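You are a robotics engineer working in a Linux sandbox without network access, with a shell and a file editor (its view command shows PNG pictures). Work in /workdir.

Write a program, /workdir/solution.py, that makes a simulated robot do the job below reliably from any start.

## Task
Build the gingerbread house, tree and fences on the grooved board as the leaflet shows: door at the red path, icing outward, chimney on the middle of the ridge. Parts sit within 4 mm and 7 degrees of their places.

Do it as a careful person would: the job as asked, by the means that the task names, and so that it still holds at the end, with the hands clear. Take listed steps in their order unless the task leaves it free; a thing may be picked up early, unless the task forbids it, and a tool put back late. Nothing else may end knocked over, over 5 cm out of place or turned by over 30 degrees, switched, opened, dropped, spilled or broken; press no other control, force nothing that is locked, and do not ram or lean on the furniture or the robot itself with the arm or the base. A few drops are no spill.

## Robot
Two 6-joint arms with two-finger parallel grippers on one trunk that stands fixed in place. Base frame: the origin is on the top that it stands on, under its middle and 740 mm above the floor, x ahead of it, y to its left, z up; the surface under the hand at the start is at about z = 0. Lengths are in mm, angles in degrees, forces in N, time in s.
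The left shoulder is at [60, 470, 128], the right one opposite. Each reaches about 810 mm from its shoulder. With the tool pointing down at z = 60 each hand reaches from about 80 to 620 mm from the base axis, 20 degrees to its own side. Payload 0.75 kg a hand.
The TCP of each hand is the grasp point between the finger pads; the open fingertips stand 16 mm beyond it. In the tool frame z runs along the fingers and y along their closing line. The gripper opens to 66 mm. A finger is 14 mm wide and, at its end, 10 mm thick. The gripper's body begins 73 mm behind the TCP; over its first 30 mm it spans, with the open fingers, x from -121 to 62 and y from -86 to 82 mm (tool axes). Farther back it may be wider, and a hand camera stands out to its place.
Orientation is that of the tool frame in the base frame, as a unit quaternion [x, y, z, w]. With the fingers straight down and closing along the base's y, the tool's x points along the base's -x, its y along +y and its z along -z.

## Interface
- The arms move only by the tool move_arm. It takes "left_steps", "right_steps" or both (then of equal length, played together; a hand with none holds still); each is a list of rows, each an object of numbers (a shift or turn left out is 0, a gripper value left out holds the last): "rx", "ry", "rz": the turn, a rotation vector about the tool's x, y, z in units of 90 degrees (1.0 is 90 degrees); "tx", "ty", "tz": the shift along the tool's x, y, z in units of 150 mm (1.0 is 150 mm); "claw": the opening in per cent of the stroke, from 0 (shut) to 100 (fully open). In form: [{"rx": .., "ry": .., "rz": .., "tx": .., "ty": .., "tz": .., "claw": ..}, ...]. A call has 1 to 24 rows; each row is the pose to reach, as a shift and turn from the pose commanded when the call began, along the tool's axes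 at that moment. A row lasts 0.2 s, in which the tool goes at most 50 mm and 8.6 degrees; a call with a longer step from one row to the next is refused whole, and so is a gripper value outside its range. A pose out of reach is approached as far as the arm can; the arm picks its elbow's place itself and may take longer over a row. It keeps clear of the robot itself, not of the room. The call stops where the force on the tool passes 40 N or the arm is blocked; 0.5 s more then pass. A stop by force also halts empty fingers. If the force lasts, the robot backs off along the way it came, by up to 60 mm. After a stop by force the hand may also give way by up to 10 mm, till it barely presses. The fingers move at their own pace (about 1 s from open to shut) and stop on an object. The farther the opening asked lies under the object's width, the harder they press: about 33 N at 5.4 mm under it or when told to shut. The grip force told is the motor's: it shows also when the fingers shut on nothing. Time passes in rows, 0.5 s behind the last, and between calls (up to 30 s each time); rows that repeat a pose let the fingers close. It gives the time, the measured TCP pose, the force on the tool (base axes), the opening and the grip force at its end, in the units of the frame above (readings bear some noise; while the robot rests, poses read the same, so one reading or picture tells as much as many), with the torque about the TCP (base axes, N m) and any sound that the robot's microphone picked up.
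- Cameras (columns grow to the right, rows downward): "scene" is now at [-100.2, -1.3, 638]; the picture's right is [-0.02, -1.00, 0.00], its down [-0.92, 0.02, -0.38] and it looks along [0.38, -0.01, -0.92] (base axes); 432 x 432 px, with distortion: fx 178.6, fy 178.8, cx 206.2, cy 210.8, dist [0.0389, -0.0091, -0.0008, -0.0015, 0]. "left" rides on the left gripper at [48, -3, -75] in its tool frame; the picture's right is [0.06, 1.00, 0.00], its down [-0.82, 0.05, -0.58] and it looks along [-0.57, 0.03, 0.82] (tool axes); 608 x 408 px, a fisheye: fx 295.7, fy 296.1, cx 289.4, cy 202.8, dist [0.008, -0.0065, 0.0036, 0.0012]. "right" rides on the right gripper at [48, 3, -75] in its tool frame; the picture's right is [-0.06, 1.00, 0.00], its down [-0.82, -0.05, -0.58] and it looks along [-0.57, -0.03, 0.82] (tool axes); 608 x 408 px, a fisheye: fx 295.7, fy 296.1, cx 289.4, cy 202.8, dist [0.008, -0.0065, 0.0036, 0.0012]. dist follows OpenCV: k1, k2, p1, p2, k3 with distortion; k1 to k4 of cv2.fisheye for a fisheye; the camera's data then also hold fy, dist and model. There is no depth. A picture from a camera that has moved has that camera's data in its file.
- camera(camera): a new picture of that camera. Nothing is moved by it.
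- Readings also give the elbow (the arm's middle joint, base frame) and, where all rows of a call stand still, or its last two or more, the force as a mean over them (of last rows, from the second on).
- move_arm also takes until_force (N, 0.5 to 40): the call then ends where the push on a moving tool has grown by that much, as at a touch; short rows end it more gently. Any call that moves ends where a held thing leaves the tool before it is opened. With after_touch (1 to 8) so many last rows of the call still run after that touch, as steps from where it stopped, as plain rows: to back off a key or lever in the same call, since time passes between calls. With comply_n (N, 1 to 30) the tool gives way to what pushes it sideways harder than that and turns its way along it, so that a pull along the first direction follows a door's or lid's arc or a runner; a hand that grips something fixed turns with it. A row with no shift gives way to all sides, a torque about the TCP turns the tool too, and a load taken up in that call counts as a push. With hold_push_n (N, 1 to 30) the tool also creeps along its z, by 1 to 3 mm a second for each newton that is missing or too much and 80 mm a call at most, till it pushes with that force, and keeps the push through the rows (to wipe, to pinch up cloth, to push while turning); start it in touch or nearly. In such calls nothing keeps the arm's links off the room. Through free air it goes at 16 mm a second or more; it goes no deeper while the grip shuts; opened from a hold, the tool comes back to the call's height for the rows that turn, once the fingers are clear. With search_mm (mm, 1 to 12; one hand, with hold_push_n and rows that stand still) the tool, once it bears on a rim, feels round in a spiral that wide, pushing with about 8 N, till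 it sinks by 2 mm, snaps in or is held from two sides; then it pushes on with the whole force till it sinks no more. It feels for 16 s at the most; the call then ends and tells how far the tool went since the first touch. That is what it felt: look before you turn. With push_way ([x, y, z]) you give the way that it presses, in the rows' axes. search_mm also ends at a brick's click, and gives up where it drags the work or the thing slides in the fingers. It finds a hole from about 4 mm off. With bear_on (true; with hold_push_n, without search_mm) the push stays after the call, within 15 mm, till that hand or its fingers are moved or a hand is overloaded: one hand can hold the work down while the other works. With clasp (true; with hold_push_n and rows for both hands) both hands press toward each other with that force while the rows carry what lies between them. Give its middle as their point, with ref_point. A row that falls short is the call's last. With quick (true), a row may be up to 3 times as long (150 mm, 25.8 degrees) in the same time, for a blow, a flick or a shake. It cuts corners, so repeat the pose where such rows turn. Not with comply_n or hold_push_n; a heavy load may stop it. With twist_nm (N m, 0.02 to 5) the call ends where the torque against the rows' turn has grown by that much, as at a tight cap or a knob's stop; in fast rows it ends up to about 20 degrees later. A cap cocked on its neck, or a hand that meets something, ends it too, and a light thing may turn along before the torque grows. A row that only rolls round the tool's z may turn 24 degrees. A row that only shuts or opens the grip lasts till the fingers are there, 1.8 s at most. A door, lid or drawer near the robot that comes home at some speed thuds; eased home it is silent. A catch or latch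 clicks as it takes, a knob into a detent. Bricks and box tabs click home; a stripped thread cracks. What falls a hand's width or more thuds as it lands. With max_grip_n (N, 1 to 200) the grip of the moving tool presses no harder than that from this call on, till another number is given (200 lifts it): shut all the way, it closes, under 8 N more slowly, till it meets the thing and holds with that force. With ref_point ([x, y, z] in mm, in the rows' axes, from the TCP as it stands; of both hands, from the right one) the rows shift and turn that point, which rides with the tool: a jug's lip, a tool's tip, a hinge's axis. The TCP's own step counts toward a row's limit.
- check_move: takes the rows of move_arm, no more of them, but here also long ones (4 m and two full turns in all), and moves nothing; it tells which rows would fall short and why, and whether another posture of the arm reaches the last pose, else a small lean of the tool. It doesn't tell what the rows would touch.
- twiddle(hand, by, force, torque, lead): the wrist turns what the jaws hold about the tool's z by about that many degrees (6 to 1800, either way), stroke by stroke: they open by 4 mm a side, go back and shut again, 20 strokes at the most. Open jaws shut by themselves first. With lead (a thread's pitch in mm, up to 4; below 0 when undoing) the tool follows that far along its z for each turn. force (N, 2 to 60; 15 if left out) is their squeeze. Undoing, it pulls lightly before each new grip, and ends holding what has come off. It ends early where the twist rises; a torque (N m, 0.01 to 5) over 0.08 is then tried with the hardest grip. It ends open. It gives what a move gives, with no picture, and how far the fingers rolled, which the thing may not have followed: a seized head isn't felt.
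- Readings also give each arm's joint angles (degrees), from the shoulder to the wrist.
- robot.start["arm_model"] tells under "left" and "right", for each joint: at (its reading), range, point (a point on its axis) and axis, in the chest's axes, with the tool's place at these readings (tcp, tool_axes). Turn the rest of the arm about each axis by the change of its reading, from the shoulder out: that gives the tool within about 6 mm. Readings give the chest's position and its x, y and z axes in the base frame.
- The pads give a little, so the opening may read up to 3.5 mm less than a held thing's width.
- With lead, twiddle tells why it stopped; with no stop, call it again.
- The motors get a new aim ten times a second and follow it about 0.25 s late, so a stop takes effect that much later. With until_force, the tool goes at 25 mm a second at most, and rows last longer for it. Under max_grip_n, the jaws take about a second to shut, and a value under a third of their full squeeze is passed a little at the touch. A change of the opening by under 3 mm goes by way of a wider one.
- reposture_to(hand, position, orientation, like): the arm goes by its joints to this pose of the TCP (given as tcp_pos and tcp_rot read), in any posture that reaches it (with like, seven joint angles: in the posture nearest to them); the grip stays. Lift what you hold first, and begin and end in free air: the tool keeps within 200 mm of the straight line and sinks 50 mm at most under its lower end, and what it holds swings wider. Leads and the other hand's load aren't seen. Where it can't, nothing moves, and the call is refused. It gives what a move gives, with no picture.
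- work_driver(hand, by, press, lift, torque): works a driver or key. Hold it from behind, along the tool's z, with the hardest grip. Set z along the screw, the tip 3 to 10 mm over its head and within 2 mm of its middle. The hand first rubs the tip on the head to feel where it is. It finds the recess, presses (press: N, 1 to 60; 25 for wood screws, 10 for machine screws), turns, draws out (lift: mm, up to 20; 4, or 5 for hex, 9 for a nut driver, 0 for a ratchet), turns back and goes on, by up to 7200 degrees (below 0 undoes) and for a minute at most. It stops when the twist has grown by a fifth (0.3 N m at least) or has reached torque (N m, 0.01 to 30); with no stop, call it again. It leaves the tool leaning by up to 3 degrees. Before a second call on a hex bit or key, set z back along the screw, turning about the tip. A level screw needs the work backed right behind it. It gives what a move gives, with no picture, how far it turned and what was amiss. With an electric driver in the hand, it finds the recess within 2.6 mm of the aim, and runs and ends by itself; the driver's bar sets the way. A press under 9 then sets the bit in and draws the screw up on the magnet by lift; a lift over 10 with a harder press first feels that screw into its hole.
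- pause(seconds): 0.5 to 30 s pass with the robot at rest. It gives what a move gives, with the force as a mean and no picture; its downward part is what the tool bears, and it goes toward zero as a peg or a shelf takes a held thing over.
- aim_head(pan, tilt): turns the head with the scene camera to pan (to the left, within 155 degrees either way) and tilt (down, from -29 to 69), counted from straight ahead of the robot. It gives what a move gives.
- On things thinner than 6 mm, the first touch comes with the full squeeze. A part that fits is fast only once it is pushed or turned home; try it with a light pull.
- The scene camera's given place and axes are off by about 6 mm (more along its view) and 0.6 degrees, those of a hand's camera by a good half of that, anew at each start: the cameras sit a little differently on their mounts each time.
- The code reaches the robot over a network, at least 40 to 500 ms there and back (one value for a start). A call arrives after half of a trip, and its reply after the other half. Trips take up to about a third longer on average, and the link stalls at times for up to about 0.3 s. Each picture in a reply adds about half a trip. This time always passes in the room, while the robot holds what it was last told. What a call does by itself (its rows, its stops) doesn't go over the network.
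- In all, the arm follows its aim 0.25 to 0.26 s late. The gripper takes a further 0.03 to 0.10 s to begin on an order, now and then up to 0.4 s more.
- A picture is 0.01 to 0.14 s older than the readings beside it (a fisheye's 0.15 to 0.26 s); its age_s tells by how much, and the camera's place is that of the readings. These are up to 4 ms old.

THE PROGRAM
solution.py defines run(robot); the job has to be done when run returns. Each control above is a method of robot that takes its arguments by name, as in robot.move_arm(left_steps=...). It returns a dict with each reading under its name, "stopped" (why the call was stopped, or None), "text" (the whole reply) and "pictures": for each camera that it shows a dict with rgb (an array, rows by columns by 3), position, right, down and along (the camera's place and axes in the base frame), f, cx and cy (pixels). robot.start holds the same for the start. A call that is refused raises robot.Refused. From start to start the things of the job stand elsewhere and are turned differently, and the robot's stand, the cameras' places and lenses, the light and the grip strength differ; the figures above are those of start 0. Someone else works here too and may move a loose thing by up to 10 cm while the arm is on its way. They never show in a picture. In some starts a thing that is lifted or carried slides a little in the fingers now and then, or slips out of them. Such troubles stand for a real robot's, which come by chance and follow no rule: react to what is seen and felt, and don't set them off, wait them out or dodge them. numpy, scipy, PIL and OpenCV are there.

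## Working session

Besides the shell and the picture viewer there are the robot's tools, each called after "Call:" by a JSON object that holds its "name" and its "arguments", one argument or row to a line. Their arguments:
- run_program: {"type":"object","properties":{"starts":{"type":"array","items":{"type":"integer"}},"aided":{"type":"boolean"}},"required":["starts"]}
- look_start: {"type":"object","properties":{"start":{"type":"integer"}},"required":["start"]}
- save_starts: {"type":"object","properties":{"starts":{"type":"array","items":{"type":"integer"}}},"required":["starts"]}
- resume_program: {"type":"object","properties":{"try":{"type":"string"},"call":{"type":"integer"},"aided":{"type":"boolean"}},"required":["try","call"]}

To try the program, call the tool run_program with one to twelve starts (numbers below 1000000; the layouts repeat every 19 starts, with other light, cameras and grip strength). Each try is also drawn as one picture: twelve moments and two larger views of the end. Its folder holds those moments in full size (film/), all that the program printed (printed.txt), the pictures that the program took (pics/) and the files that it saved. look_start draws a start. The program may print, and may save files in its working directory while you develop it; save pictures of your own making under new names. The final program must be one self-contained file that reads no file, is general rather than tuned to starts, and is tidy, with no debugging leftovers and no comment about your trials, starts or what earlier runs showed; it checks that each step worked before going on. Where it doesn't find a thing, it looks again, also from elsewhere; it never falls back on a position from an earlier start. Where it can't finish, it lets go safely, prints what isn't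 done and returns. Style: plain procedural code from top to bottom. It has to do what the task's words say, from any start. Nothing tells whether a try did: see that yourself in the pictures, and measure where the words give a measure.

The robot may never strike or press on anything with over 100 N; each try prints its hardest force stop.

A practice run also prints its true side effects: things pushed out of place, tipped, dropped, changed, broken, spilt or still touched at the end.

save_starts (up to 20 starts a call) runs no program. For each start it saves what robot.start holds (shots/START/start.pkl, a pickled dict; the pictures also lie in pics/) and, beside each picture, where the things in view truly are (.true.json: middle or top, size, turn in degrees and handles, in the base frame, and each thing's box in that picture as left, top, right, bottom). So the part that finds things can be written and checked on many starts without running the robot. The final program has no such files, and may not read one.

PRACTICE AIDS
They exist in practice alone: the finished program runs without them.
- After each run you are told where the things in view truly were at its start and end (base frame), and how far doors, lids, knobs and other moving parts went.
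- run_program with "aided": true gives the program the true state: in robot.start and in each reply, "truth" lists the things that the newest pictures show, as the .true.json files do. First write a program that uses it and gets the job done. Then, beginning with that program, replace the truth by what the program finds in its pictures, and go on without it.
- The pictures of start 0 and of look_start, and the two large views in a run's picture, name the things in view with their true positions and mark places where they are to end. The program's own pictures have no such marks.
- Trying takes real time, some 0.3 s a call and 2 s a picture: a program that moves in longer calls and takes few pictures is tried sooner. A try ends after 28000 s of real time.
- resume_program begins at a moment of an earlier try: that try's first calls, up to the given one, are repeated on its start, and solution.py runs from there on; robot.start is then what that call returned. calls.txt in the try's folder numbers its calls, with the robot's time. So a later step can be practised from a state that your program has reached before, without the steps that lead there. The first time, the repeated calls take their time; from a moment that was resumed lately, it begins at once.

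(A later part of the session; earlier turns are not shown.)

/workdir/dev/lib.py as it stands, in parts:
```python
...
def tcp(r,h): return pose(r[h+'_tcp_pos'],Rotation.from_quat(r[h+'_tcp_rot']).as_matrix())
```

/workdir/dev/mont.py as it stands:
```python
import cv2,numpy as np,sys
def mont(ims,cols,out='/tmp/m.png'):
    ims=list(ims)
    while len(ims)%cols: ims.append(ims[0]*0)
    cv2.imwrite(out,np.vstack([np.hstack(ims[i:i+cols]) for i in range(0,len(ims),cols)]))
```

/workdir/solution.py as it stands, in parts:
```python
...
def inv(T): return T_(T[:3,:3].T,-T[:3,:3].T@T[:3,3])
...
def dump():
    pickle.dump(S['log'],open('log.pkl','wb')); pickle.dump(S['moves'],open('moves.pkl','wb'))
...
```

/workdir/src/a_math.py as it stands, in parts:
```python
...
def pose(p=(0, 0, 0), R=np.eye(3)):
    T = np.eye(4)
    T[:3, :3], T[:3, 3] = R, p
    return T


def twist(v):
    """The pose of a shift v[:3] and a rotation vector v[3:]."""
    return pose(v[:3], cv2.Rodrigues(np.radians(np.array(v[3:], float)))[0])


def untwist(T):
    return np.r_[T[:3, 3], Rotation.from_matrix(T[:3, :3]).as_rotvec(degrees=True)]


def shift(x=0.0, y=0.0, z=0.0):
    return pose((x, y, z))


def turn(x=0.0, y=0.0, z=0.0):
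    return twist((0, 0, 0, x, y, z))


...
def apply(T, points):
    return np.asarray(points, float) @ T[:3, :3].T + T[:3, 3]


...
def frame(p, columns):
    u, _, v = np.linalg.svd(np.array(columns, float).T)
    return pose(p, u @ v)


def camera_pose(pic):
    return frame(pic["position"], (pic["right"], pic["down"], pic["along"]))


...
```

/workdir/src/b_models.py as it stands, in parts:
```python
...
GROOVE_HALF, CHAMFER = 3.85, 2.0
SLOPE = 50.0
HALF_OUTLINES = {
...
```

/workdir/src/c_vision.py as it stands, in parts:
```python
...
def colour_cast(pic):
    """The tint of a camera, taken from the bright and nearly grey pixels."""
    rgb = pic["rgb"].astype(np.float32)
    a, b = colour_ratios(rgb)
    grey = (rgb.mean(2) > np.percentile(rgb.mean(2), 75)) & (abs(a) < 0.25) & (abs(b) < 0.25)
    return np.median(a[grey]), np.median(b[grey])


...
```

```bash
cd /workdir
python3 - <<'E'
import re
s=open('/workdir/src/b_models.py').read()
a=s.index('SLOPE = 50.0'); b=s.index('KNOB_AT')
s=s[:a]+'''SLOPE = 51.3
HALF_OUTLINES = {
    "gable": [(70.5, 0), (72, 1.5), (72, 68.7), (69, 70.7), (60.4, 63.5), (46.1, 81.3), (46.1, 41.7), (37.9, 41.7),
              (37.9, 83.5), (35.9, 85.3), (35.9, 94.1), (0, 138.9)],
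    "wall": [(38.9, 0), (40.9, 2), (40.9, 28), (49.1, 28), (49.1, 2), (51.1, 0), (62.5, 0), (62.5, 55.8)],
    "roof": [(62, 0), (62, 92.8)],
    "fence": [(23.5, 0), (25, 1.5), (25, 14), (34, 14), (34, 42), (27, 48.8), (20, 42), (20, 35.8), (16, 35.8),
              (16, 42), (9, 48.8), (2, 42), (2, 35.8)],
    "lower": [(10.5, 0), (12, 1.5), (12, 22), (32, 22), (17, 46), (26, 46), (12, 70.2), (6.1, 70.2), (4.1, 68.2),
              (4.1, 45)],
    "upper": [(4.1, 30.7), (4.1, 2), (6.1, 0), (12, 0), (12, 8), (32, 8), (17, 32), (26, 32), (12, 56.2), (18, 56.2),
              (0, 86)],
    "chimney": [(0, 20), (17, 0), (18, 0), (18, 49)],
}
DOOR = [(-13.5, 15.3), (13.5, 15.3)] + [(13.5 * np.cos(a), 43.5 + 13.5 * np.sin(a)) for a in np.linspace(0, np.pi, 9)]
WINDOW = [(11.5 * np.cos(a), 50 + 11.5 * np.sin(a)) for a in np.linspace(0, 2 * np.pi, 12, endpoint=False)]
'''+s[b:]
open('/workdir/src/b_models.py','w').write(s)
E
cat > src/d_arms.py <<'E'
# ---------------------------------------------------------------- arms: kinematics and calibration

HANDS = ("left", "right")
JOINTS = [0, 1, 3, 4, 5, 6]
UPPER_ARM, FOREARM, HAND_LENGTH = np.array([59.55, 0, 300]), 300.0, 199.8
JOINT_RANGE = np.array([(-40, -45, 19, -120, 18, -168), (110, 66, 150, 120, 119, 168)], float)
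DOWN = turn(y=180)
# How far the readings may be off: joint zeros, joints' give per N m of weight, the camera's mount.
ERROR_SIGMA = np.array([1.5] * 6 + [0.02, 0.1, 0.2, 1.0, 1.0, 0.02] + [2.5] * 3 + [0.4] * 3)
ARMS = {}


def cross(a, b):
    return a[..., [1, 2, 0]] * b[..., [2, 0, 1]] - a[..., [2, 0, 1]] * b[..., [1, 2, 0]]


def chain(arm, q):
    """The tool's pose at joint angles q, and a point on each joint's axis and its direction."""
    R, p, points, axes = np.eye(3), arm["shoulder"], [], []
    links = ((0, 0, 0), UPPER_ARM, (0, 0, FOREARM * 2 / 3), (0, 0, FOREARM / 3), (0, 0, 100), (0, 0, HAND_LENGTH - 100))
    for axis, angle, link in zip(arm["axes"], np.radians(q), links):
        points.append(p)
        axes.append(R @ axis)
        R = R @ cv2.Rodrigues(axis * angle)[0]
        p = p + R @ link
    return pose(p, R), np.array(points), np.array(axes)


def solve(arm, T):
    """The joint angles for a tool pose, or for many; a pose out of reach gives an elbow out of range."""
    T, upper, offset = np.asarray(T), np.linalg.norm(UPPER_ARM), np.arctan2(UPPER_ARM[0], UPPER_ARM[2])
    x, y, z = (T[..., :3, 3] - HAND_LENGTH * T[..., :3, 2] - arm["shoulder"]).T
    fold = np.arccos(np.clip((x * x + y * y + z * z - upper ** 2 - FOREARM ** 2) / (2 * upper * FOREARM), -1, 1))
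    swing = np.arctan2(y, x)
    lean = np.arctan2(np.hypot(x, y), z) - np.arctan2(FOREARM * np.sin(fold), upper + FOREARM * np.cos(fold))
    M = Rotation.from_euler("ZY", np.stack([swing, lean + fold], -1)).inv().as_matrix() @ T[..., :3, :3]
    wrist = (np.arctan2(M[..., 1, 2], M[..., 0, 2]), np.arccos(M[..., 2, 2].clip(-1, 1)),
             np.arctan2(M[..., 2, 1], -M[..., 2, 0]))
    return np.degrees(np.stack([swing, lean - offset, fold + offset, *wrist], -1)) * arm["axes"].sum(1)


def jacobian(T, points, axes):
    return np.r_[np.radians(cross(axes, T[:3, 3] - points)).T, axes.T]


def weight_torques(arm, q):
    T, points, axes = chain(arm, q)
    middles = np.vstack([(points[1:5] + points[2:6]) / 2, apply(T, (-10, 0, -100))])
    weights = np.outer((0.8, 0.8, 0.4, 0.3, 0.7), (0, 0, -0.00981))
    return np.array([axes[i] @ cross(middles[max(i - 1, 0):] - points[i], weights[max(i - 1, 0):]).sum(0)
                     for i in range(6)])


def bend(arm, q):
    """By how much the joints truly stand off their readings."""
    return arm["errors"][:6] + arm["errors"][6:12] * weight_torques(arm, q)


def true_tool(arm, q=None):
    q = arm["q"] if q is None else q
    return chain(arm, q + bend(arm, q))[0]


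def joints_for(arm, T):
    """The readings at which the tool truly is at T."""
    q = solve(arm, T)
    return q - bend(arm, q - bend(arm, q))


def camera_mount(arm):
    return arm["mount"] @ twist(arm["errors"][12:])


def read_joints(arm, reply):
    """The joint readings, refined by the finer reading of the tool's position."""
    q = np.array(reply[arm["hand"] + "_joint angles"], float)[JOINTS]
    T, points, axes = chain(arm, q)
    J = jacobian(T, points, axes)[:3]
    return q + J.T @ np.linalg.solve(J @ J.T + 9 * np.eye(3), reply[arm["hand"] + "_tcp_pos"] - T[:3, 3])


def make_arm(start, hand):
    given, chest = start["arm_model"][hand], frame(start["chest position"], start["chest axes"])
    side = 1 if hand == "left" else -1
    roll, pitch = (0, 0, -side), (0, 1, 0)
    arm = dict(hand=hand, side=side, shoulder=apply(chest, given["point"][1]), errors=np.zeros(18),
               axes=np.array([roll, pitch, pitch, roll, pitch, roll], float))
    arm["q"] = read_joints(arm, start)
    arm["mount"] = inv(chest @ frame(given["tcp"], given["tool_axes"])) @ camera_pose(start["pictures"][hand])
    arm["tint"] = colour_cast(start["pictures"][hand])
    return arm
E
cat > /tmp/a.py <<'E'
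exec(open('/workdir/dev/lib.py').read())
for s in (0,7,3,12):
  st=pickle.load(open(f'shots/{s}/start.pkl','rb'))
  for h in HANDS:
    a=make_arm(st,h); T=chain(a,a['q'])[0]
    print(h,a['q'],solve(a,T)-a['q'],untwist(inv(tcp(st,h))@T),untwist(a['mount']))
q=np.array([30,10,70,25,60,-100.]); print(solve(a,[chain(a,q)[0]]*2))
E
python3 /tmp/a.py
cat > dev/exp7.py <<'E'
import pickle
np.set_printoptions(suppress=True,linewidth=200,precision=2)
LOG=[]
def play(robot,arm,qs,tag,**kw):
    Ts=[chain(arm,q)[0] for q in qs]; h=arm['hand']
    while Ts:
        ch,Ts=Ts[:24],Ts[24:]
        rows=[dict(zip(('tx','ty','tz','rx','ry','rz'),map(float,untwist(inv(arm['cmd'])@t)/[150,150,150,90,90,90]))) for t in ch]
        r=robot.move_arm(**{h+'_steps':rows},**kw); arm['cmd']=ch[-1]
        if r['stopped']: print('STOP',r['stopped'])
    LOG.append((tag,h,arm['qc'],qs[-1],arm['q'],read_joints(arm,r),r))
    arm['qc']=qs[-1]; arm['q']=read_joints(arm,r); return r
def go(robot,arm,q,tag,n=None):
    q0=arm['qc']; d=gap(chain(arm,q0)[0],chain(arm,q)[0])
    n=n or int(max(d[0]/22,d[1]/3.5,abs(q-q0).max()/3.5))+2
    u=np.arange(1,n+1)/n
    return play(robot,arm,[q0+(q-q0)*x for x in u*u*(3-2*u)],tag)
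def run(robot):
    for h in HANDS:
        a=ARMS[h]=make_arm(robot.start,h)
    for h in HANDS:
        a=ARMS[h]
        r=robot.move_arm(**{h+'_steps':[{}]}); print('hold',r['t'],read_joints(a,r)-a['q'])
        T=shift(300,a['side']*270,260)@DOWN
        r=robot.reposture_to(hand=h,position=list(map(float,T[:3,3])),orientation=[0,1,0,0])
        print(r['text']); a['cmd']=T; a['qc']=solve(a,T); a['q']=read_joints(a,r); print('stretch',a['qc']-a['q'])
    for h in HANDS:
        a=ARMS[h]; s=a['side']
        for k,T in enumerate((shift(300,s*270,240)@DOWN,shift(280,s*10,130)@turn(z=60*s)@turn(y=15)@DOWN)):
            q=solve(a,T); go(robot,a,q,'far')
            for d in (.4,.8,1.2,1.6,2,1.7,1.4,1.1,.8,.4,0,-.4,-.1,.2,.5,.8,1.2):
                play(robot,a,[(a['qc']+q+d*np.array([1,-1,1,1,1,1]))/2,q+d*np.array([1,-1,1,1,1,1])],'loop%d'%k)
            for n,d in ((1,-2),(1,1),(3,-2),(3,1),(6,-2),(6,1)):
                go(robot,a,q+d*np.array([1,-1,1,1,1,1]),'speed%d'%n,n)
        go(robot,a,solve(a,shift(280,s*100,260)@DOWN),'far')
        go(robot,a,solve(a,shift(300,s*270,260)@DOWN),'far')
    pickle.dump(LOG,open('log.pkl','wb'))
E
cat > dev/mk.sh <<'E'
cd /workdir; (for f in src/*.py; do cat $f; echo; echo; done; [ -n "$1" ] && cat $1) > solution.py
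E
sh dev/mk.sh dev/exp7.py
```

```text
left [16.39  0.79 91.49 -0.11 88.5  16.2 ] [ 0.  0. -0.  0.  0.  0.] [ 0.01 -0.01  0.02  0.03  0.02  0.08] [ 47.95  -2.32 -75.04 -28.05 -26.48  83.6 ]
right [ 62.22  27.71  53.22   0.11 100.12  62.  ] [ 0. -0.  0.  0. -0.  0.] [-0.04  0.03 -0.02 -0.04  0.13  0.11] [ 47.72   3.47 -74.76 -26.85 -28.58  90.16]
left [50.37  7.97 75.22 -0.01 97.65 50.1 ] [ 0.  0.  0. -0. -0. -0.] [0.11 0.08 0.07 0.03 0.07 0.04] [ 48.    -3.46 -74.89 -28.13 -26.53  83.65]
right [ 61.15  21.93  55.84   0.08 103.11  61.  ] [ 0.  0.  0. -0.  0.  0.] [ 0.03  0.06 -0.05  0.05  0.03 -0.05] [ 48.49   2.14 -74.75 -26.93 -28.61  90.23]
left [41.17  9.24 80.71 -0.02 90.89 41.  ] [ 0.  0. -0. -0.  0.  0.] [ 0.05 -0.01 -0.04  0.01  0.05 -0.06] [ 46.88  -3.66 -74.35 -28.05 -26.52  83.62]
right [51.37 13.47 74.94  0.19 92.57 51.2 ] [ 0.  0. -0.  0.  0. -0.] [ 0.07 -0.04  0.06 -0.04  0.07  0.05] [ 47.93   2.06 -74.64 -26.85 -28.61  90.2 ]
left [51.49 13.72 74.31  0.09 92.89 51.2 ] [ 0. -0. -0. -0.  0. -0.] [ 0.02  0.   -0.03  0.02  0.08  0.06] [ 47.94  -3.46 -75.03 -28.07 -26.49  83.7 ]
right [51.15 12.11 76.57  0.13 92.07 50.8 ] [-0.  0. -0.  0.  0.  0.] [-0.01 -0.1  -0.    0.05  0.12  0.1 ] [ 48.05   1.9  -74.47 -26.87 -28.58  90.29]
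[[  30.   10.   70.   25.   60. -100.]
 [  30.   10.   70.   25.   60. -100.]]
```

Call:
{"name": "run_program", "arguments": {
  "starts": [1,2,3,4,5,6]
}}

```text
start 1: the program ran to its end; ended at 138 s after 104 calls; force stops 0; side effects: none; picture: runs/007_start1/film.png
truly, at the start (base frame, mm): grooved white board middle [282.0, -43.0, 10.0], turned -170.0 degrees; gingerbread gable with the door middle [334.0, 230.0, 76.0], turned -94.0 degrees; gingerbread gable with the window middle [390.0, 226.0, 76.0], turned -94.0 degrees; gingerbread side wall middle [223.0, 238.0, 34.0], turned -94.0 degrees; gingerbread roof panel middle [344.0, -299.0, 53.0], turned -84.0 degrees; gingerbread fence middle [241.0, -289.0, 31.0], turned -84.0 degrees; gingerbread side wall middle [279.0, 234.0, 34.0], turned -94.0 degrees; gingerbread roof panel middle [406.0, -293.0, 53.0], turned -84.0 degrees; gingerbread fence middle [252.0, -388.0, 31.0], turned -84.0 degrees; lower half of the tree middle [291.0, -283.0, 41.0], turned -84.0 degrees; upper half of the tree middle [302.0, -383.0, 53.0], turned -84.0 degrees; gingerbread chimney middle [405.0, -470.0, 19.0], turned 60.0 degrees; wall rack middle [306.0, 232.0, 9.0], turned -94.0 degrees; roof rack middle [330.0, -329.0, 9.0], turned -84.0 degrees; green staff t-shirt middle [557.0, 93.0, 44.0]; gingerbread house leaflet middle [591.0, -312.0, 133.0], turned -92.0 degrees
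truly, at the end (base frame, mm): grooved white board middle [282.0, -43.0, 10.0], turned -170.0 degrees; gingerbread gable with the door middle [334.0, 230.0, 76.0], turned -94.0 degrees; gingerbread gable with the window middle [390.0, 226.0, 76.0], turned -94.0 degrees; gingerbread side wall middle [223.0, 238.0, 34.0], turned -94.0 degrees; gingerbread roof panel middle [344.0, -299.0, 53.0], turned -84.0 degrees; gingerbread fence middle [241.0, -289.0, 31.0], turned -84.0 degrees; gingerbread side wall middle [279.0, 234.0, 34.0], turned -94.0 degrees; gingerbread roof panel middle [406.0, -293.0, 53.0], turned -84.0 degrees; gingerbread fence middle [252.0, -388.0, 31.0], turned -84.0 degrees; lower half of the tree middle [291.0, -283.0, 41.0], turned -84.0 degrees; upper half of the tree middle [302.0, -383.0, 53.0], turned -84.0 degrees; gingerbread chimney middle [405.0, -470.0, 19.0], turned 60.0 degrees; wall rack middle [306.0, 232.0, 9.0], turned -94.0 degrees; roof rack middle [330.0, -329.0, 9.0], turned -84.0 degrees; gingerbread house leaflet middle [591.0, -312.0, 133.0], turned -92.0 degrees; green staff t-shirt middle [557.0, 93.0, 44.0]
hold 0.9 [ 0.01  0.02 -0.01  0.   -0.02  0.  ]
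t: 2.1
left_tcp_pos: [301.0, 267.6, 253.7]
left_tcp_rot: [0.001, 1.0, 0.006, -0.007]
left_ft_force: [4.8, -4.2, 2.4]
left_torque: [0.06, 0.15, -0.01]
left_gripper_width: 66.0
left_grip_force: 0.1
left_joint angles: [40.0, -7.6, 0.0, 93.8, 0.0, 95.0, 39.8]
left_elbow: [76.3, 459.6, 430.8]
right_tcp_pos: [335.8, -107.8, 215.1]
right_tcp_rot: [-0.004, 1.0, -0.005, -0.005]
right_ft_force: [0.1, 0.0, -0.3]
right_torque: [0.0, -0.04, -0.01]
right_gripper_width: 66.1
right_grip_force: 0.1
right_joint angles: [52.6, 20.1, 0.0, 65.0, 0.1, 95.7, 52.2]
right_elbow: [156.3, -343.6, 389.7]
chest position: [-0.0, -0.0, 127.9]
chest axes: [[1.0, 0.0, 0.0], [0.0, 1.0, 0.0], [0.0, 0.0, 1.0]]
head pan, tilt: [-7.1, 60.5]
stretch [-0.22 -1.04 -0.12 -0.    0.07 -0.01]
hold 2.9 [-0.04 -0.01  0.01  0.03  0.02  0.  ]
t: 4.4
left_tcp_pos: [300.6, 268.0, 253.2]
left_tcp_rot: [0.001, 1.0, 0.007, -0.008]
left_ft_force: [3.8, -3.0, 2.3]
left_torque: [-0.08, 0.01, 0.0]
left_gripper_width: 66.0
left_grip_force: 0.1
left_joint angles: [40.0, -7.7, 0.0, 93.9, 0.0, 95.0, 39.8]
left_elbow: [76.3, 459.6, 430.8]
right_tcp_pos: [301.2, -268.1, 253.6]
right_tcp_rot: [0.0, 1.0, -0.008, -0.01]
right_ft_force: [3.7, 3.1, 3.1]
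right_torque: [-0.09, 0.16, 0.03]
right_gripper_width: 66.1
right_grip_force: 0.0
right_joint angles: [39.9, -7.4, 0.0, 93.6, 0.1, 95.3, 39.8]
right_elbow: [76.9, -455.9, 434.4]
chest position: [-0.0, -0.0, 127.9]
chest axes: [[1.0, 0.0, 0.0], [0.0, 1.0, 0.0], [0.0, 0.0, 1.0]]
head pan, tilt: [-7.1, 60.5]
stretch [-0.07 -1.27  0.09 -0.1  -0.28  0.02]

start 2: the program ran to its end; ended at 127 s after 104 calls; force stops 0; side effects: none; picture: runs/007_start2/film.png
truly, at the start (base frame, mm): grooved white board middle [305.0, -3.0, 10.0], turned 32.0 degrees; gingerbread gable with the door middle [388.0, 277.0, 76.0], turned -81.0 degrees; gingerbread gable with the window middle [443.0, 286.0, 76.0], turned -81.0 degrees; gingerbread side wall middle [277.0, 259.0, 34.0], turned -81.0 degrees; gingerbread roof panel middle [387.0, -262.0, 53.0], turned -90.0 degrees; gingerbread fence middle [286.0, -240.0, 31.0], turned -90.0 degrees; gingerbread side wall middle [333.0, 268.0, 34.0], turned -81.0 degrees; gingerbread roof panel middle [449.0, -262.0, 53.0], turned -90.0 degrees; gingerbread fence middle [286.0, -340.0, 31.0], turned -90.0 degrees; lower half of the tree middle [336.0, -240.0, 41.0], turned -90.0 degrees; upper half of the tree middle [336.0, -340.0, 53.0], turned -90.0 degrees; gingerbread chimney middle [480.0, -434.0, 27.0], turned 137.0 degrees; wall rack middle [360.0, 272.0, 9.0], turned -81.0 degrees; roof rack middle [370.0, -290.0, 9.0], turned -90.0 degrees; gingerbread house leaflet middle [638.0, -260.0, 133.0], turned -93.0 degrees; green staff t-shirt middle [607.0, 143.0, 44.0]
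truly, at the end (base frame, mm): grooved white board middle [305.0, -3.0, 10.0], turned 32.0 degrees; gingerbread gable with the door middle [388.0, 277.0, 76.0], turned -81.0 degrees; gingerbread gable with the window middle [443.0, 286.0, 76.0], turned -81.0 degrees; gingerbread side wall middle [277.0, 259.0, 34.0], turned -81.0 degrees; gingerbread roof panel middle [387.0, -262.0, 53.0], turned -90.0 degrees; gingerbread fence middle [286.0, -240.0, 31.0], turned -90.0 degrees; gingerbread side wall middle [333.0, 268.0, 34.0], turned -81.0 degrees; gingerbread roof panel middle [449.0, -262.0, 53.0], turned -90.0 degrees; gingerbread fence middle [286.0, -340.0, 31.0], turned -90.0 degrees; lower half of the tree middle [336.0, -240.0, 41.0], turned -90.0 degrees; upper half of the tree middle [336.0, -340.0, 53.0], turned -90.0 degrees; gingerbread chimney middle [480.0, -434.0, 27.0], turned 137.0 degrees; wall rack middle [360.0, 272.0, 9.0], turned -81.0 degrees; roof rack middle [370.0, -290.0, 9.0], turned -90.0 degrees; gingerbread house leaflet middle [638.0, -260.0, 133.0], turned -93.0 degrees; green staff t-shirt middle [607.0, 143.0, 44.0]
hold 0.9 [-0.01  0.    0.01 -0.01 -0.09  0.  ]
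t: 1.9
left_tcp_pos: [302.1, 269.2, 254.0]
left_tcp_rot: [0.001, 1.0, 0.008, -0.01]
left_ft_force: [3.3, -3.0, 3.1]
left_torque: [0.11, 0.12, 0.0]
left_gripper_width: 65.8
left_grip_force: 0.1
left_joint angles: [39.7, -7.4, 0.0, 93.5, 0.0, 95.4, 39.6]
left_elbow: [76.4, 456.8, 435.5]
right_tcp_pos: [341.5, -87.2, 215.0]
right_tcp_rot: [-0.002, 1.0, -0.005, -0.006]
right_ft_force: [-1.9, -2.9, -2.0]
right_torque: [0.06, -0.1, -0.03]
right_gripper_width: 65.9
right_grip_force: 0.1
right_joint angles: [53.6, 25.0, 0.0, 57.3, 0.2, 98.6, 53.3]
right_elbow: [166.6, -324.4, 373.1]
chest position: [0.0, -0.2, 127.9]
chest axes: [[1.0, 0.0, 0.0], [0.0, 1.0, 0.0], [0.0, 0.0, 1.0]]
head pan, tilt: [-2.3, 58.0]
stretch [ 0.1  -1.26  0.16  0.03 -0.36  0.16]
hold 2.7 [-0.03  0.01 -0.04  0.09  0.05  0.  ]
t: 4.2
left_tcp_pos: [301.8, 269.3, 253.6]
left_tcp_rot: [0.001, 1.0, 0.008, -0.01]
left_ft_force: [3.7, -3.3, 2.3]
left_torque: [0.13, 0.1, 0.0]
left_gripper_width: 65.8
left_grip_force: 0.0
left_joint angles: [39.7, -7.5, 0.0, 93.6, 0.0, 95.3, 39.6]
left_elbow: [76.0, 456.8, 434.6]
right_tcp_pos: [301.1, -267.7, 253.2]
right_tcp_rot: [0.001, 1.0, -0.007, -0.01]
right_ft_force: [4.4, 4.1, 2.2]
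right_torque: [-0.12, 0.16, -0.04]
right_gripper_width: 65.9
right_grip_force: 0.0
right_joint angles: [39.9, -7.4, 0.0, 93.7, 0.1, 95.2, 39.9]
right_elbow: [72.8, -452.9, 431.6]
chest position: [0.0, -0.2, 127.9]
chest axes: [[1.0, 0.0, 0.0], [0.0, 1.0, 0.0], [0.0, 0.0, 1.0]]
head pan, tilt: [-2.3, 58.0]
stretch [-0.1  -1.26  0.   -0.13 -0.15 -0.05]

start 3: the program ran to its end; ended at 129 s after 104 calls; force stops 0; side effects: none; picture: runs/007_start3/film.png
truly, at the start (base frame, mm): grooved white board middle [295.0, -67.0, 10.0], turned -97.0 degrees; gingerbread gable with the door middle [343.0, 262.0, 76.0], turned -78.0 degrees; gingerbread gable with the window middle [398.0, 274.0, 76.0], turned -78.0 degrees; gingerbread side wall middle [234.0, 238.0, 34.0], turned -78.0 degrees; gingerbread roof panel middle [337.0, -312.0, 53.0], turned -90.0 degrees; gingerbread fence middle [236.0, -290.0, 31.0], turned -90.0 degrees; gingerbread side wall middle [288.0, 250.0, 34.0], turned -78.0 degrees; gingerbread roof panel middle [399.0, -312.0, 53.0], turned -90.0 degrees; gingerbread fence middle [236.0, -390.0, 31.0], turned -90.0 degrees; lower half of the tree middle [286.0, -290.0, 41.0], turned -90.0 degrees; upper half of the tree middle [286.0, -390.0, 53.0], turned -90.0 degrees; gingerbread chimney middle [366.0, -477.0, 27.0], turned -90.0 degrees; wall rack middle [316.0, 256.0, 9.0], turned -78.0 degrees; green staff t-shirt middle [557.0, 93.0, 44.0]; roof rack middle [320.0, -340.0, 9.0], turned -90.0 degrees; gingerbread house leaflet middle [582.0, -337.0, 133.0], turned -92.0 degrees
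truly, at the end (base frame, mm): grooved white board middle [295.0, -67.0, 10.0], turned -97.0 degrees; gingerbread gable with the door middle [343.0, 262.0, 76.0], turned -78.0 degrees; gingerbread gable with the window middle [398.0, 274.0, 76.0], turned -78.0 degrees; gingerbread side wall middle [234.0, 238.0, 34.0], turned -78.0 degrees; gingerbread roof panel middle [337.0, -312.0, 53.0], turned -90.0 degrees; gingerbread fence middle [236.0, -290.0, 31.0], turned -90.0 degrees; gingerbread side wall middle [288.0, 250.0, 34.0], turned -78.0 degrees; gingerbread roof panel middle [399.0, -312.0, 53.0], turned -90.0 degrees; gingerbread fence middle [236.0, -390.0, 31.0], turned -90.0 degrees; lower half of the tree middle [286.0, -290.0, 41.0], turned -90.0 degrees; upper half of the tree middle [286.0, -390.0, 53.0], turned -90.0 degrees; gingerbread chimney middle [366.0, -477.0, 27.0], turned -90.0 degrees; wall rack middle [316.0, 256.0, 9.0], turned -78.0 degrees; roof rack middle [320.0, -340.0, 9.0], turned -90.0 degrees; gingerbread house leaflet middle [582.0, -337.0, 133.0], turned -92.0 degrees; green staff t-shirt middle [557.0, 93.0, 44.0]
hold 0.9 [ 0.02  0.01 -0.01 -0.19 -0.01  0.  ]
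t: 2.0
left_tcp_pos: [302.9, 267.6, 254.3]
left_tcp_rot: [0.001, 1.0, 0.006, -0.005]
left_ft_force: [4.8, -3.9, 2.0]
left_torque: [-0.05, -0.14, 0.03]
left_gripper_width: 66.2
left_grip_force: 0.1
left_joint angles: [39.9, -7.4, 0.0, 93.5, -0.1, 94.9, 39.7]
left_elbow: [76.0, 456.9, 434.4]
right_tcp_pos: [324.0, -138.0, 214.5]
right_tcp_rot: [-0.002, 1.0, -0.006, -0.007]
right_ft_force: [-0.3, 0.2, 0.5]
right_torque: [0.06, -0.09, 0.02]
right_gripper_width: 65.7
right_grip_force: 0.1
right_joint angles: [51.4, 13.4, 0.0, 75.0, 0.2, 92.6, 51.2]
right_elbow: [138.7, -367.9, 405.1]
chest position: [-0.3, 0.0, 128.0]
chest axes: [[1.0, 0.0, 0.0], [0.0, 1.0, 0.0], [0.0, 0.0, 1.0]]
head pan, tilt: [-4.6, 55.3]
stretch [-0.09 -1.21  0.17  0.13  0.13  0.07]
hold 2.8 [ 0.01 -0.03  0.03  0.   -0.01  0.  ]
t: 4.0
left_tcp_pos: [301.7, 268.4, 253.8]
left_tcp_rot: [0.001, 1.0, 0.007, -0.006]
left_ft_force: [2.9, -3.4, 1.6]
left_torque: [-0.02, -0.12, -0.03]
left_gripper_width: 66.2
left_grip_force: 0.0
left_joint angles: [39.9, -7.6, 0.0, 93.8, -0.1, 95.0, 39.7]
left_elbow: [74.0, 460.1, 433.7]
right_tcp_pos: [302.4, -266.5, 253.6]
right_tcp_rot: [0.001, 1.0, -0.005, -0.008]
right_ft_force: [4.5, 3.9, 2.1]
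right_torque: [0.14, -0.09, 0.0]
right_gripper_width: 65.7
right_grip_force: 0.0
right_joint angles: [39.9, -7.3, 0.0, 93.4, 0.1, 95.0, 40.0]
right_elbow: [78.2, -454.6, 433.5]
chest position: [-0.3, 0.0, 128.0]
chest axes: [[1.0, 0.0, 0.0], [0.0, 1.0, 0.0], [0.0, 0.0, 1.0]]
head pan, tilt: [-4.6, 55.3]
stretch [-0.14 -1.38  0.23 -0.11  0.05 -0.23]

start 4: the program ran to its end; ended at 131 s after 104 calls; force stops 0; side effects: none; picture: runs/007_start4/film.png
truly, at the start (base frame, mm): grooved white board middle [242.0, 6.0, 10.0], turned -98.0 degrees; gingerbread gable with the door middle [288.0, 278.0, 76.0], turned -90.0 degrees; gingerbread gable with the window middle [344.0, 277.0, 76.0], turned -90.0 degrees; gingerbread side wall middle [176.0, 278.0, 34.0], turned -90.0 degrees; gingerbread roof panel middle [291.0, -298.0, 53.0], turned -94.0 degrees; gingerbread fence middle [192.0, -269.0, 31.0], turned -94.0 degrees; gingerbread side wall middle [232.0, 278.0, 34.0], turned -90.0 degrees; gingerbread roof panel middle [353.0, -302.0, 53.0], turned -94.0 degrees; gingerbread fence middle [185.0, -369.0, 31.0], turned -94.0 degrees; lower half of the tree middle [242.0, -273.0, 41.0], turned -94.0 degrees; upper half of the tree middle [235.0, -372.0, 53.0], turned -94.0 degrees; gingerbread chimney middle [342.0, -460.0, 19.0], turned -59.0 degrees; wall rack middle [260.0, 278.0, 9.0], turned -90.0 degrees; green staff t-shirt middle [507.0, 143.0, 44.0]; roof rack middle [272.0, -325.0, 9.0], turned -94.0 degrees; gingerbread house leaflet middle [539.0, -293.0, 133.0], turned -85.0 degrees
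truly, at the end (base frame, mm): grooved white board middle [242.0, 6.0, 10.0], turned -98.0 degrees; gingerbread gable with the door middle [288.0, 278.0, 76.0], turned -90.0 degrees; gingerbread gable with the window middle [344.0, 277.0, 76.0], turned -90.0 degrees; gingerbread side wall middle [176.0, 278.0, 34.0], turned -90.0 degrees; gingerbread roof panel middle [291.0, -298.0, 53.0], turned -94.0 degrees; gingerbread fence middle [192.0, -269.0, 31.0], turned -94.0 degrees; gingerbread side wall middle [232.0, 278.0, 34.0], turned -90.0 degrees; gingerbread roof panel middle [353.0, -302.0, 53.0], turned -94.0 degrees; gingerbread fence middle [185.0, -369.0, 31.0], turned -94.0 degrees; lower half of the tree middle [242.0, -273.0, 41.0], turned -94.0 degrees; upper half of the tree middle [235.0, -372.0, 53.0], turned -94.0 degrees; gingerbread chimney middle [342.0, -460.0, 19.0], turned -59.0 degrees; wall rack middle [260.0, 278.0, 9.0], turned -90.0 degrees; roof rack middle [272.0, -325.0, 9.0], turned -94.0 degrees; gingerbread house leaflet middle [539.0, -293.0, 133.0], turned -85.0 degrees; green staff t-shirt middle [507.0, 143.0, 44.0]
hold 0.9 [-0.02 -0.    0.    0.09  0.01  0.  ]
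t: 2.1
left_tcp_pos: [301.7, 268.4, 253.9]
left_tcp_rot: [0.0, 1.0, 0.007, -0.009]
left_ft_force: [5.1, -3.3, 1.4]
left_torque: [0.09, 0.07, -0.05]
left_gripper_width: 65.9
left_grip_force: 0.1
left_joint angles: [39.8, -7.5, 0.0, 93.6, 0.0, 95.2, 39.8]
left_elbow: [74.9, 453.1, 436.4]
right_tcp_pos: [285.7, -37.4, 237.2]
right_tcp_rot: [-0.003, 1.0, -0.009, -0.004]
right_ft_force: [-0.9, -2.0, -1.1]
right_torque: [-0.02, -0.04, 0.0]
right_gripper_width: 66.0
right_grip_force: 0.1
right_joint angles: [62.4, 30.3, 0.0, 44.3, 0.1, 106.6, 62.1]
right_elbow: [155.5, -289.4, 359.2]
chest position: [0.1, -0.0, 128.0]
chest axes: [[1.0, 0.0, 0.0], [0.0, 1.0, 0.0], [0.0, 0.0, 1.0]]
head pan, tilt: [-3.0, 68.8]
stretch [-0.01 -1.2   0.09 -0.02 -0.18  0.02]
hold 2.9 [ 0.01  0.   -0.02  0.    0.17  0.  ]
t: 4.6
left_tcp_pos: [301.4, 268.6, 253.7]
left_tcp_rot: [0.0, 1.0, 0.008, -0.009]
left_ft_force: [4.8, -3.2, 2.1]
left_torque: [0.02, 0.08, -0.04]
left_gripper_width: 65.9
left_grip_force: 0.1
left_joint angles: [39.9, -7.5, 0.0, 93.7, 0.0, 95.2, 39.8]
left_elbow: [74.9, 453.1, 436.4]
right_tcp_pos: [301.8, -268.2, 253.7]
right_tcp_rot: [-0.002, 1.0, -0.008, -0.008]
right_ft_force: [4.9, 3.7, 2.7]
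right_torque: [-0.13, 0.06, -0.02]
right_gripper_width: 66.0
right_grip_force: 0.1
right_joint angles: [39.9, -7.5, 0.0, 93.6, 0.0, 95.1, 39.6]
right_elbow: [74.0, -455.1, 434.2]
chest position: [0.1, -0.0, 128.0]
chest axes: [[1.0, 0.0, 0.0], [0.0, 1.0, 0.0], [0.0, 0.0, 1.0]]
head pan, tilt: [-3.0, 68.8]
stretch [-0.06 -1.2   0.06  0.02 -0.09  0.22]

start 5: the program ran to its end; ended at 132 s after 104 calls; force stops 0; side effects: none; picture: runs/007_start5/film.png
truly, at the start (base frame, mm): grooved white board middle [296.0, -49.0, 10.0], turned -94.0 degrees; gingerbread gable with the door middle [343.0, 227.0, 76.0], turned -82.0 degrees; gingerbread gable with the window middle [398.0, 235.0, 76.0], turned -82.0 degrees; gingerbread side wall middle [232.0, 211.0, 34.0], turned -82.0 degrees; gingerbread roof panel middle [338.0, -331.0, 53.0], turned -90.0 degrees; gingerbread fence middle [237.0, -309.0, 31.0], turned -90.0 degrees; gingerbread side wall middle [287.0, 219.0, 34.0], turned -82.0 degrees; gingerbread roof panel middle [400.0, -332.0, 53.0], turned -90.0 degrees; gingerbread fence middle [237.0, -409.0, 31.0], turned -90.0 degrees; lower half of the tree middle [287.0, -309.0, 41.0], turned -90.0 degrees; upper half of the tree middle [287.0, -409.0, 53.0], turned -90.0 degrees; gingerbread chimney middle [465.0, -349.0, 27.0], turned 74.0 degrees; wall rack middle [315.0, 223.0, 9.0], turned -82.0 degrees; green staff t-shirt middle [557.0, 93.0, 44.0]; roof rack middle [321.0, -359.0, 9.0], turned -90.0 degrees; gingerbread house leaflet middle [605.0, -325.0, 133.0], turned -90.0 degrees
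truly, at the end (base frame, mm): grooved white board middle [296.0, -49.0, 10.0], turned -94.0 degrees; gingerbread gable with the door middle [343.0, 227.0, 76.0], turned -82.0 degrees; gingerbread gable with the window middle [398.0, 235.0, 76.0], turned -82.0 degrees; gingerbread side wall middle [232.0, 211.0, 34.0], turned -82.0 degrees; gingerbread roof panel middle [338.0, -331.0, 53.0], turned -90.0 degrees; gingerbread fence middle [237.0, -309.0, 31.0], turned -90.0 degrees; gingerbread side wall middle [287.0, 219.0, 34.0], turned -82.0 degrees; gingerbread roof panel middle [400.0, -332.0, 53.0], turned -90.0 degrees; gingerbread fence middle [237.0, -409.0, 31.0], turned -90.0 degrees; lower half of the tree middle [287.0, -309.0, 41.0], turned -90.0 degrees; upper half of the tree middle [287.0, -409.0, 53.0], turned -90.0 degrees; gingerbread chimney middle [465.0, -349.0, 27.0], turned 74.0 degrees; wall rack middle [315.0, 223.0, 9.0], turned -82.0 degrees; roof rack middle [321.0, -359.0, 9.0], turned -90.0 degrees; gingerbread house leaflet middle [605.0, -325.0, 133.0], turned -90.0 degrees; green staff t-shirt middle [557.0, 93.0, 44.0]
hold 1.0 [-0.01  0.   -0.   -0.01 -0.    0.  ]
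t: 2.2
left_tcp_pos: [302.9, 266.9, 253.6]
left_tcp_rot: [0.001, 1.0, 0.004, -0.004]
left_ft_force: [5.0, -3.8, 1.8]
left_torque: [-0.12, -0.14, 0.01]
left_gripper_width: 65.8
left_grip_force: 0.1
left_joint angles: [40.0, -7.5, 0.0, 93.7, 0.0, 94.5, 39.8]
left_elbow: [72.0, 458.3, 432.5]
right_tcp_pos: [328.2, -130.1, 214.4]
right_tcp_rot: [-0.003, 1.0, -0.006, -0.005]
right_ft_force: [0.5, 0.0, 0.4]
right_torque: [0.02, -0.07, 0.0]
right_gripper_width: 66.0
right_grip_force: 0.1
right_joint angles: [51.7, 15.3, 0.0, 72.3, 0.1, 93.3, 51.4]
right_elbow: [144.5, -365.0, 403.2]
chest position: [-0.1, -0.1, 128.0]
chest axes: [[1.0, 0.0, 0.0], [0.0, 1.0, 0.0], [0.0, 0.0, 1.0]]
head pan, tilt: [-7.7, 67.3]
stretch [-0.15 -1.15 -0.03  0.05  0.5  -0.02]
hold 3.0 [0. 0. 0. 0. 0. 0.]
t: 4.3
left_tcp_pos: [301.5, 268.4, 253.2]
left_tcp_rot: [0.001, 1.0, 0.006, -0.008]
left_ft_force: [4.1, -2.3, 0.8]
left_torque: [-0.11, -0.18, 0.02]
left_gripper_width: 65.8
left_grip_force: 0.1
left_joint angles: [39.8, -7.6, 0.0, 93.9, 0.0, 94.9, 39.7]
left_elbow: [75.1, 456.1, 431.4]
right_tcp_pos: [302.4, -266.9, 253.5]
right_tcp_rot: [0.0, 1.0, -0.005, -0.007]
right_ft_force: [3.7, 3.1, 2.1]
right_torque: [0.19, -0.15, -0.01]
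right_gripper_width: 66.0
right_grip_force: 0.0
right_joint angles: [39.9, -7.4, 0.0, 93.6, 0.1, 94.9, 39.9]
right_elbow: [74.6, -456.7, 433.1]
chest position: [-0.1, -0.1, 128.0]
chest axes: [[1.0, 0.0, 0.0], [0.0, 1.0, 0.0], [0.0, 0.0, 1.0]]
head pan, tilt: [-7.7, 67.3]
stretch [-0.09 -1.27  0.09 -0.1   0.16 -0.09]

start 6: the program ran to its end; ended at 151 s after 104 calls; force stops 0; side effects: none; picture: runs/007_start6/film.png
truly, at the start (base frame, mm): grooved white board middle [302.0, -41.0, 10.0], turned -173.0 degrees; gingerbread gable with the door middle [343.0, 217.0, 76.0], turned -78.0 degrees; gingerbread gable with the window middle [397.0, 228.0, 76.0], turned -78.0 degrees; gingerbread side wall middle [233.0, 193.0, 34.0], turned -78.0 degrees; gingerbread roof panel middle [345.0, -285.0, 53.0], turned -91.0 degrees; gingerbread fence middle [244.0, -260.0, 31.0], turned -91.0 degrees; gingerbread side wall middle [288.0, 205.0, 34.0], turned -78.0 degrees; gingerbread roof panel middle [407.0, -286.0, 53.0], turned -91.0 degrees; gingerbread fence middle [242.0, -360.0, 31.0], turned -91.0 degrees; lower half of the tree middle [294.0, -262.0, 41.0], turned -91.0 degrees; upper half of the tree middle [292.0, -361.0, 53.0], turned -91.0 degrees; gingerbread chimney middle [405.0, -462.0, 27.0], turned -158.0 degrees; wall rack middle [315.0, 211.0, 9.0], turned -78.0 degrees; green staff t-shirt middle [557.0, 93.0, 44.0]; roof rack middle [327.0, -312.0, 9.0], turned -91.0 degrees; gingerbread house leaflet middle [583.0, -274.0, 133.0], turned -90.0 degrees
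truly, at the end (base frame, mm): grooved white board middle [302.0, -41.0, 10.0], turned -173.0 degrees; gingerbread gable with the door middle [343.0, 217.0, 76.0], turned -78.0 degrees; gingerbread gable with the window middle [397.0, 228.0, 76.0], turned -78.0 degrees; gingerbread side wall middle [233.0, 193.0, 34.0], turned -78.0 degrees; gingerbread roof panel middle [345.0, -285.0, 53.0], turned -91.0 degrees; gingerbread fence middle [244.0, -260.0, 31.0], turned -91.0 degrees; gingerbread side wall middle [288.0, 205.0, 34.0], turned -78.0 degrees; gingerbread roof panel middle [407.0, -286.0, 53.0], turned -91.0 degrees; gingerbread fence middle [242.0, -360.0, 31.0], turned -91.0 degrees; lower half of the tree middle [294.0, -262.0, 41.0], turned -91.0 degrees; upper half of the tree middle [292.0, -361.0, 53.0], turned -91.0 degrees; gingerbread chimney middle [405.0, -462.0, 27.0], turned -158.0 degrees; roof rack middle [327.0, -312.0, 9.0], turned -91.0 degrees; wall rack middle [315.0, 211.0, 9.0], turned -78.0 degrees; gingerbread house leaflet middle [583.0, -274.0, 133.0], turned -90.0 degrees; green staff t-shirt middle [557.0, 93.0, 44.0]
hold 1.0 [-0.01  0.03 -0.05 -0.    0.04  0.  ]
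t: 2.3
left_tcp_pos: [302.0, 266.7, 253.1]
left_tcp_rot: [0.0, 1.0, 0.006, -0.007]
left_ft_force: [3.4, -4.7, 2.5]
left_torque: [-0.11, -0.06, -0.04]
left_gripper_width: 66.0
left_grip_force: 0.0
left_joint angles: [40.0, -7.4, 0.0, 93.7, 0.0, 94.8, 40.0]
left_elbow: [77.3, 456.5, 432.3]
right_tcp_pos: [319.3, -150.8, 267.6]
right_tcp_rot: [-0.003, 1.0, -0.006, -0.005]
right_ft_force: [-1.6, -3.1, -1.1]
right_torque: [0.0, -0.04, -0.03]
right_gripper_width: 66.1
right_grip_force: 0.1
right_joint angles: [50.9, 11.9, 0.0, 67.0, 0.0, 102.1, 50.5]
right_elbow: [138.8, -377.8, 407.6]
chest position: [-0.1, -0.1, 128.0]
chest axes: [[1.0, 0.0, 0.0], [0.0, 1.0, 0.0], [0.0, 0.0, 1.0]]
head pan, tilt: [-4.2, 56.8]
stretch [-0.23 -1.24 -0.02  0.    0.25 -0.24]
hold 3.3 [ 0.01 -0.01 -0.    0.    0.01  0.  ]
t: 4.9
left_tcp_pos: [301.5, 267.2, 252.7]
left_tcp_rot: [0.0, 1.0, 0.007, -0.008]
left_ft_force: [4.0, -3.4, 1.1]
left_torque: [-0.1, -0.1, 0.02]
left_gripper_width: 66.0
left_grip_force: 0.1
left_joint angles: [40.0, -7.5, 0.0, 93.8, 0.0, 94.9, 40.0]
left_elbow: [77.3, 456.5, 432.3]
right_tcp_pos: [300.9, -268.0, 253.7]
right_tcp_rot: [-0.001, 1.0, -0.008, -0.009]
right_ft_force: [4.0, 4.2, 2.1]
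right_torque: [-0.07, 0.13, 0.02]
right_gripper_width: 66.1
right_grip_force: 0.1
right_joint angles: [40.0, -7.5, 0.0, 93.6, 0.0, 95.3, 39.9]
right_elbow: [73.9, -458.2, 432.1]
chest position: [-0.1, -0.1, 128.0]
chest axes: [[1.0, 0.0, 0.0], [0.0, 1.0, 0.0], [0.0, 0.0, 1.0]]
head pan, tilt: [-4.2, 56.8]
stretch [-0.17 -1.21  0.06 -0.   -0.27 -0.07]
```

```bash
ls /workdir/runs
```

```text
002_start0
003_start0
004_start0
005_start0
006_start0
006_start14
007_start1
007_start2
007_start3
007_start4
007_start5
007_start6
```

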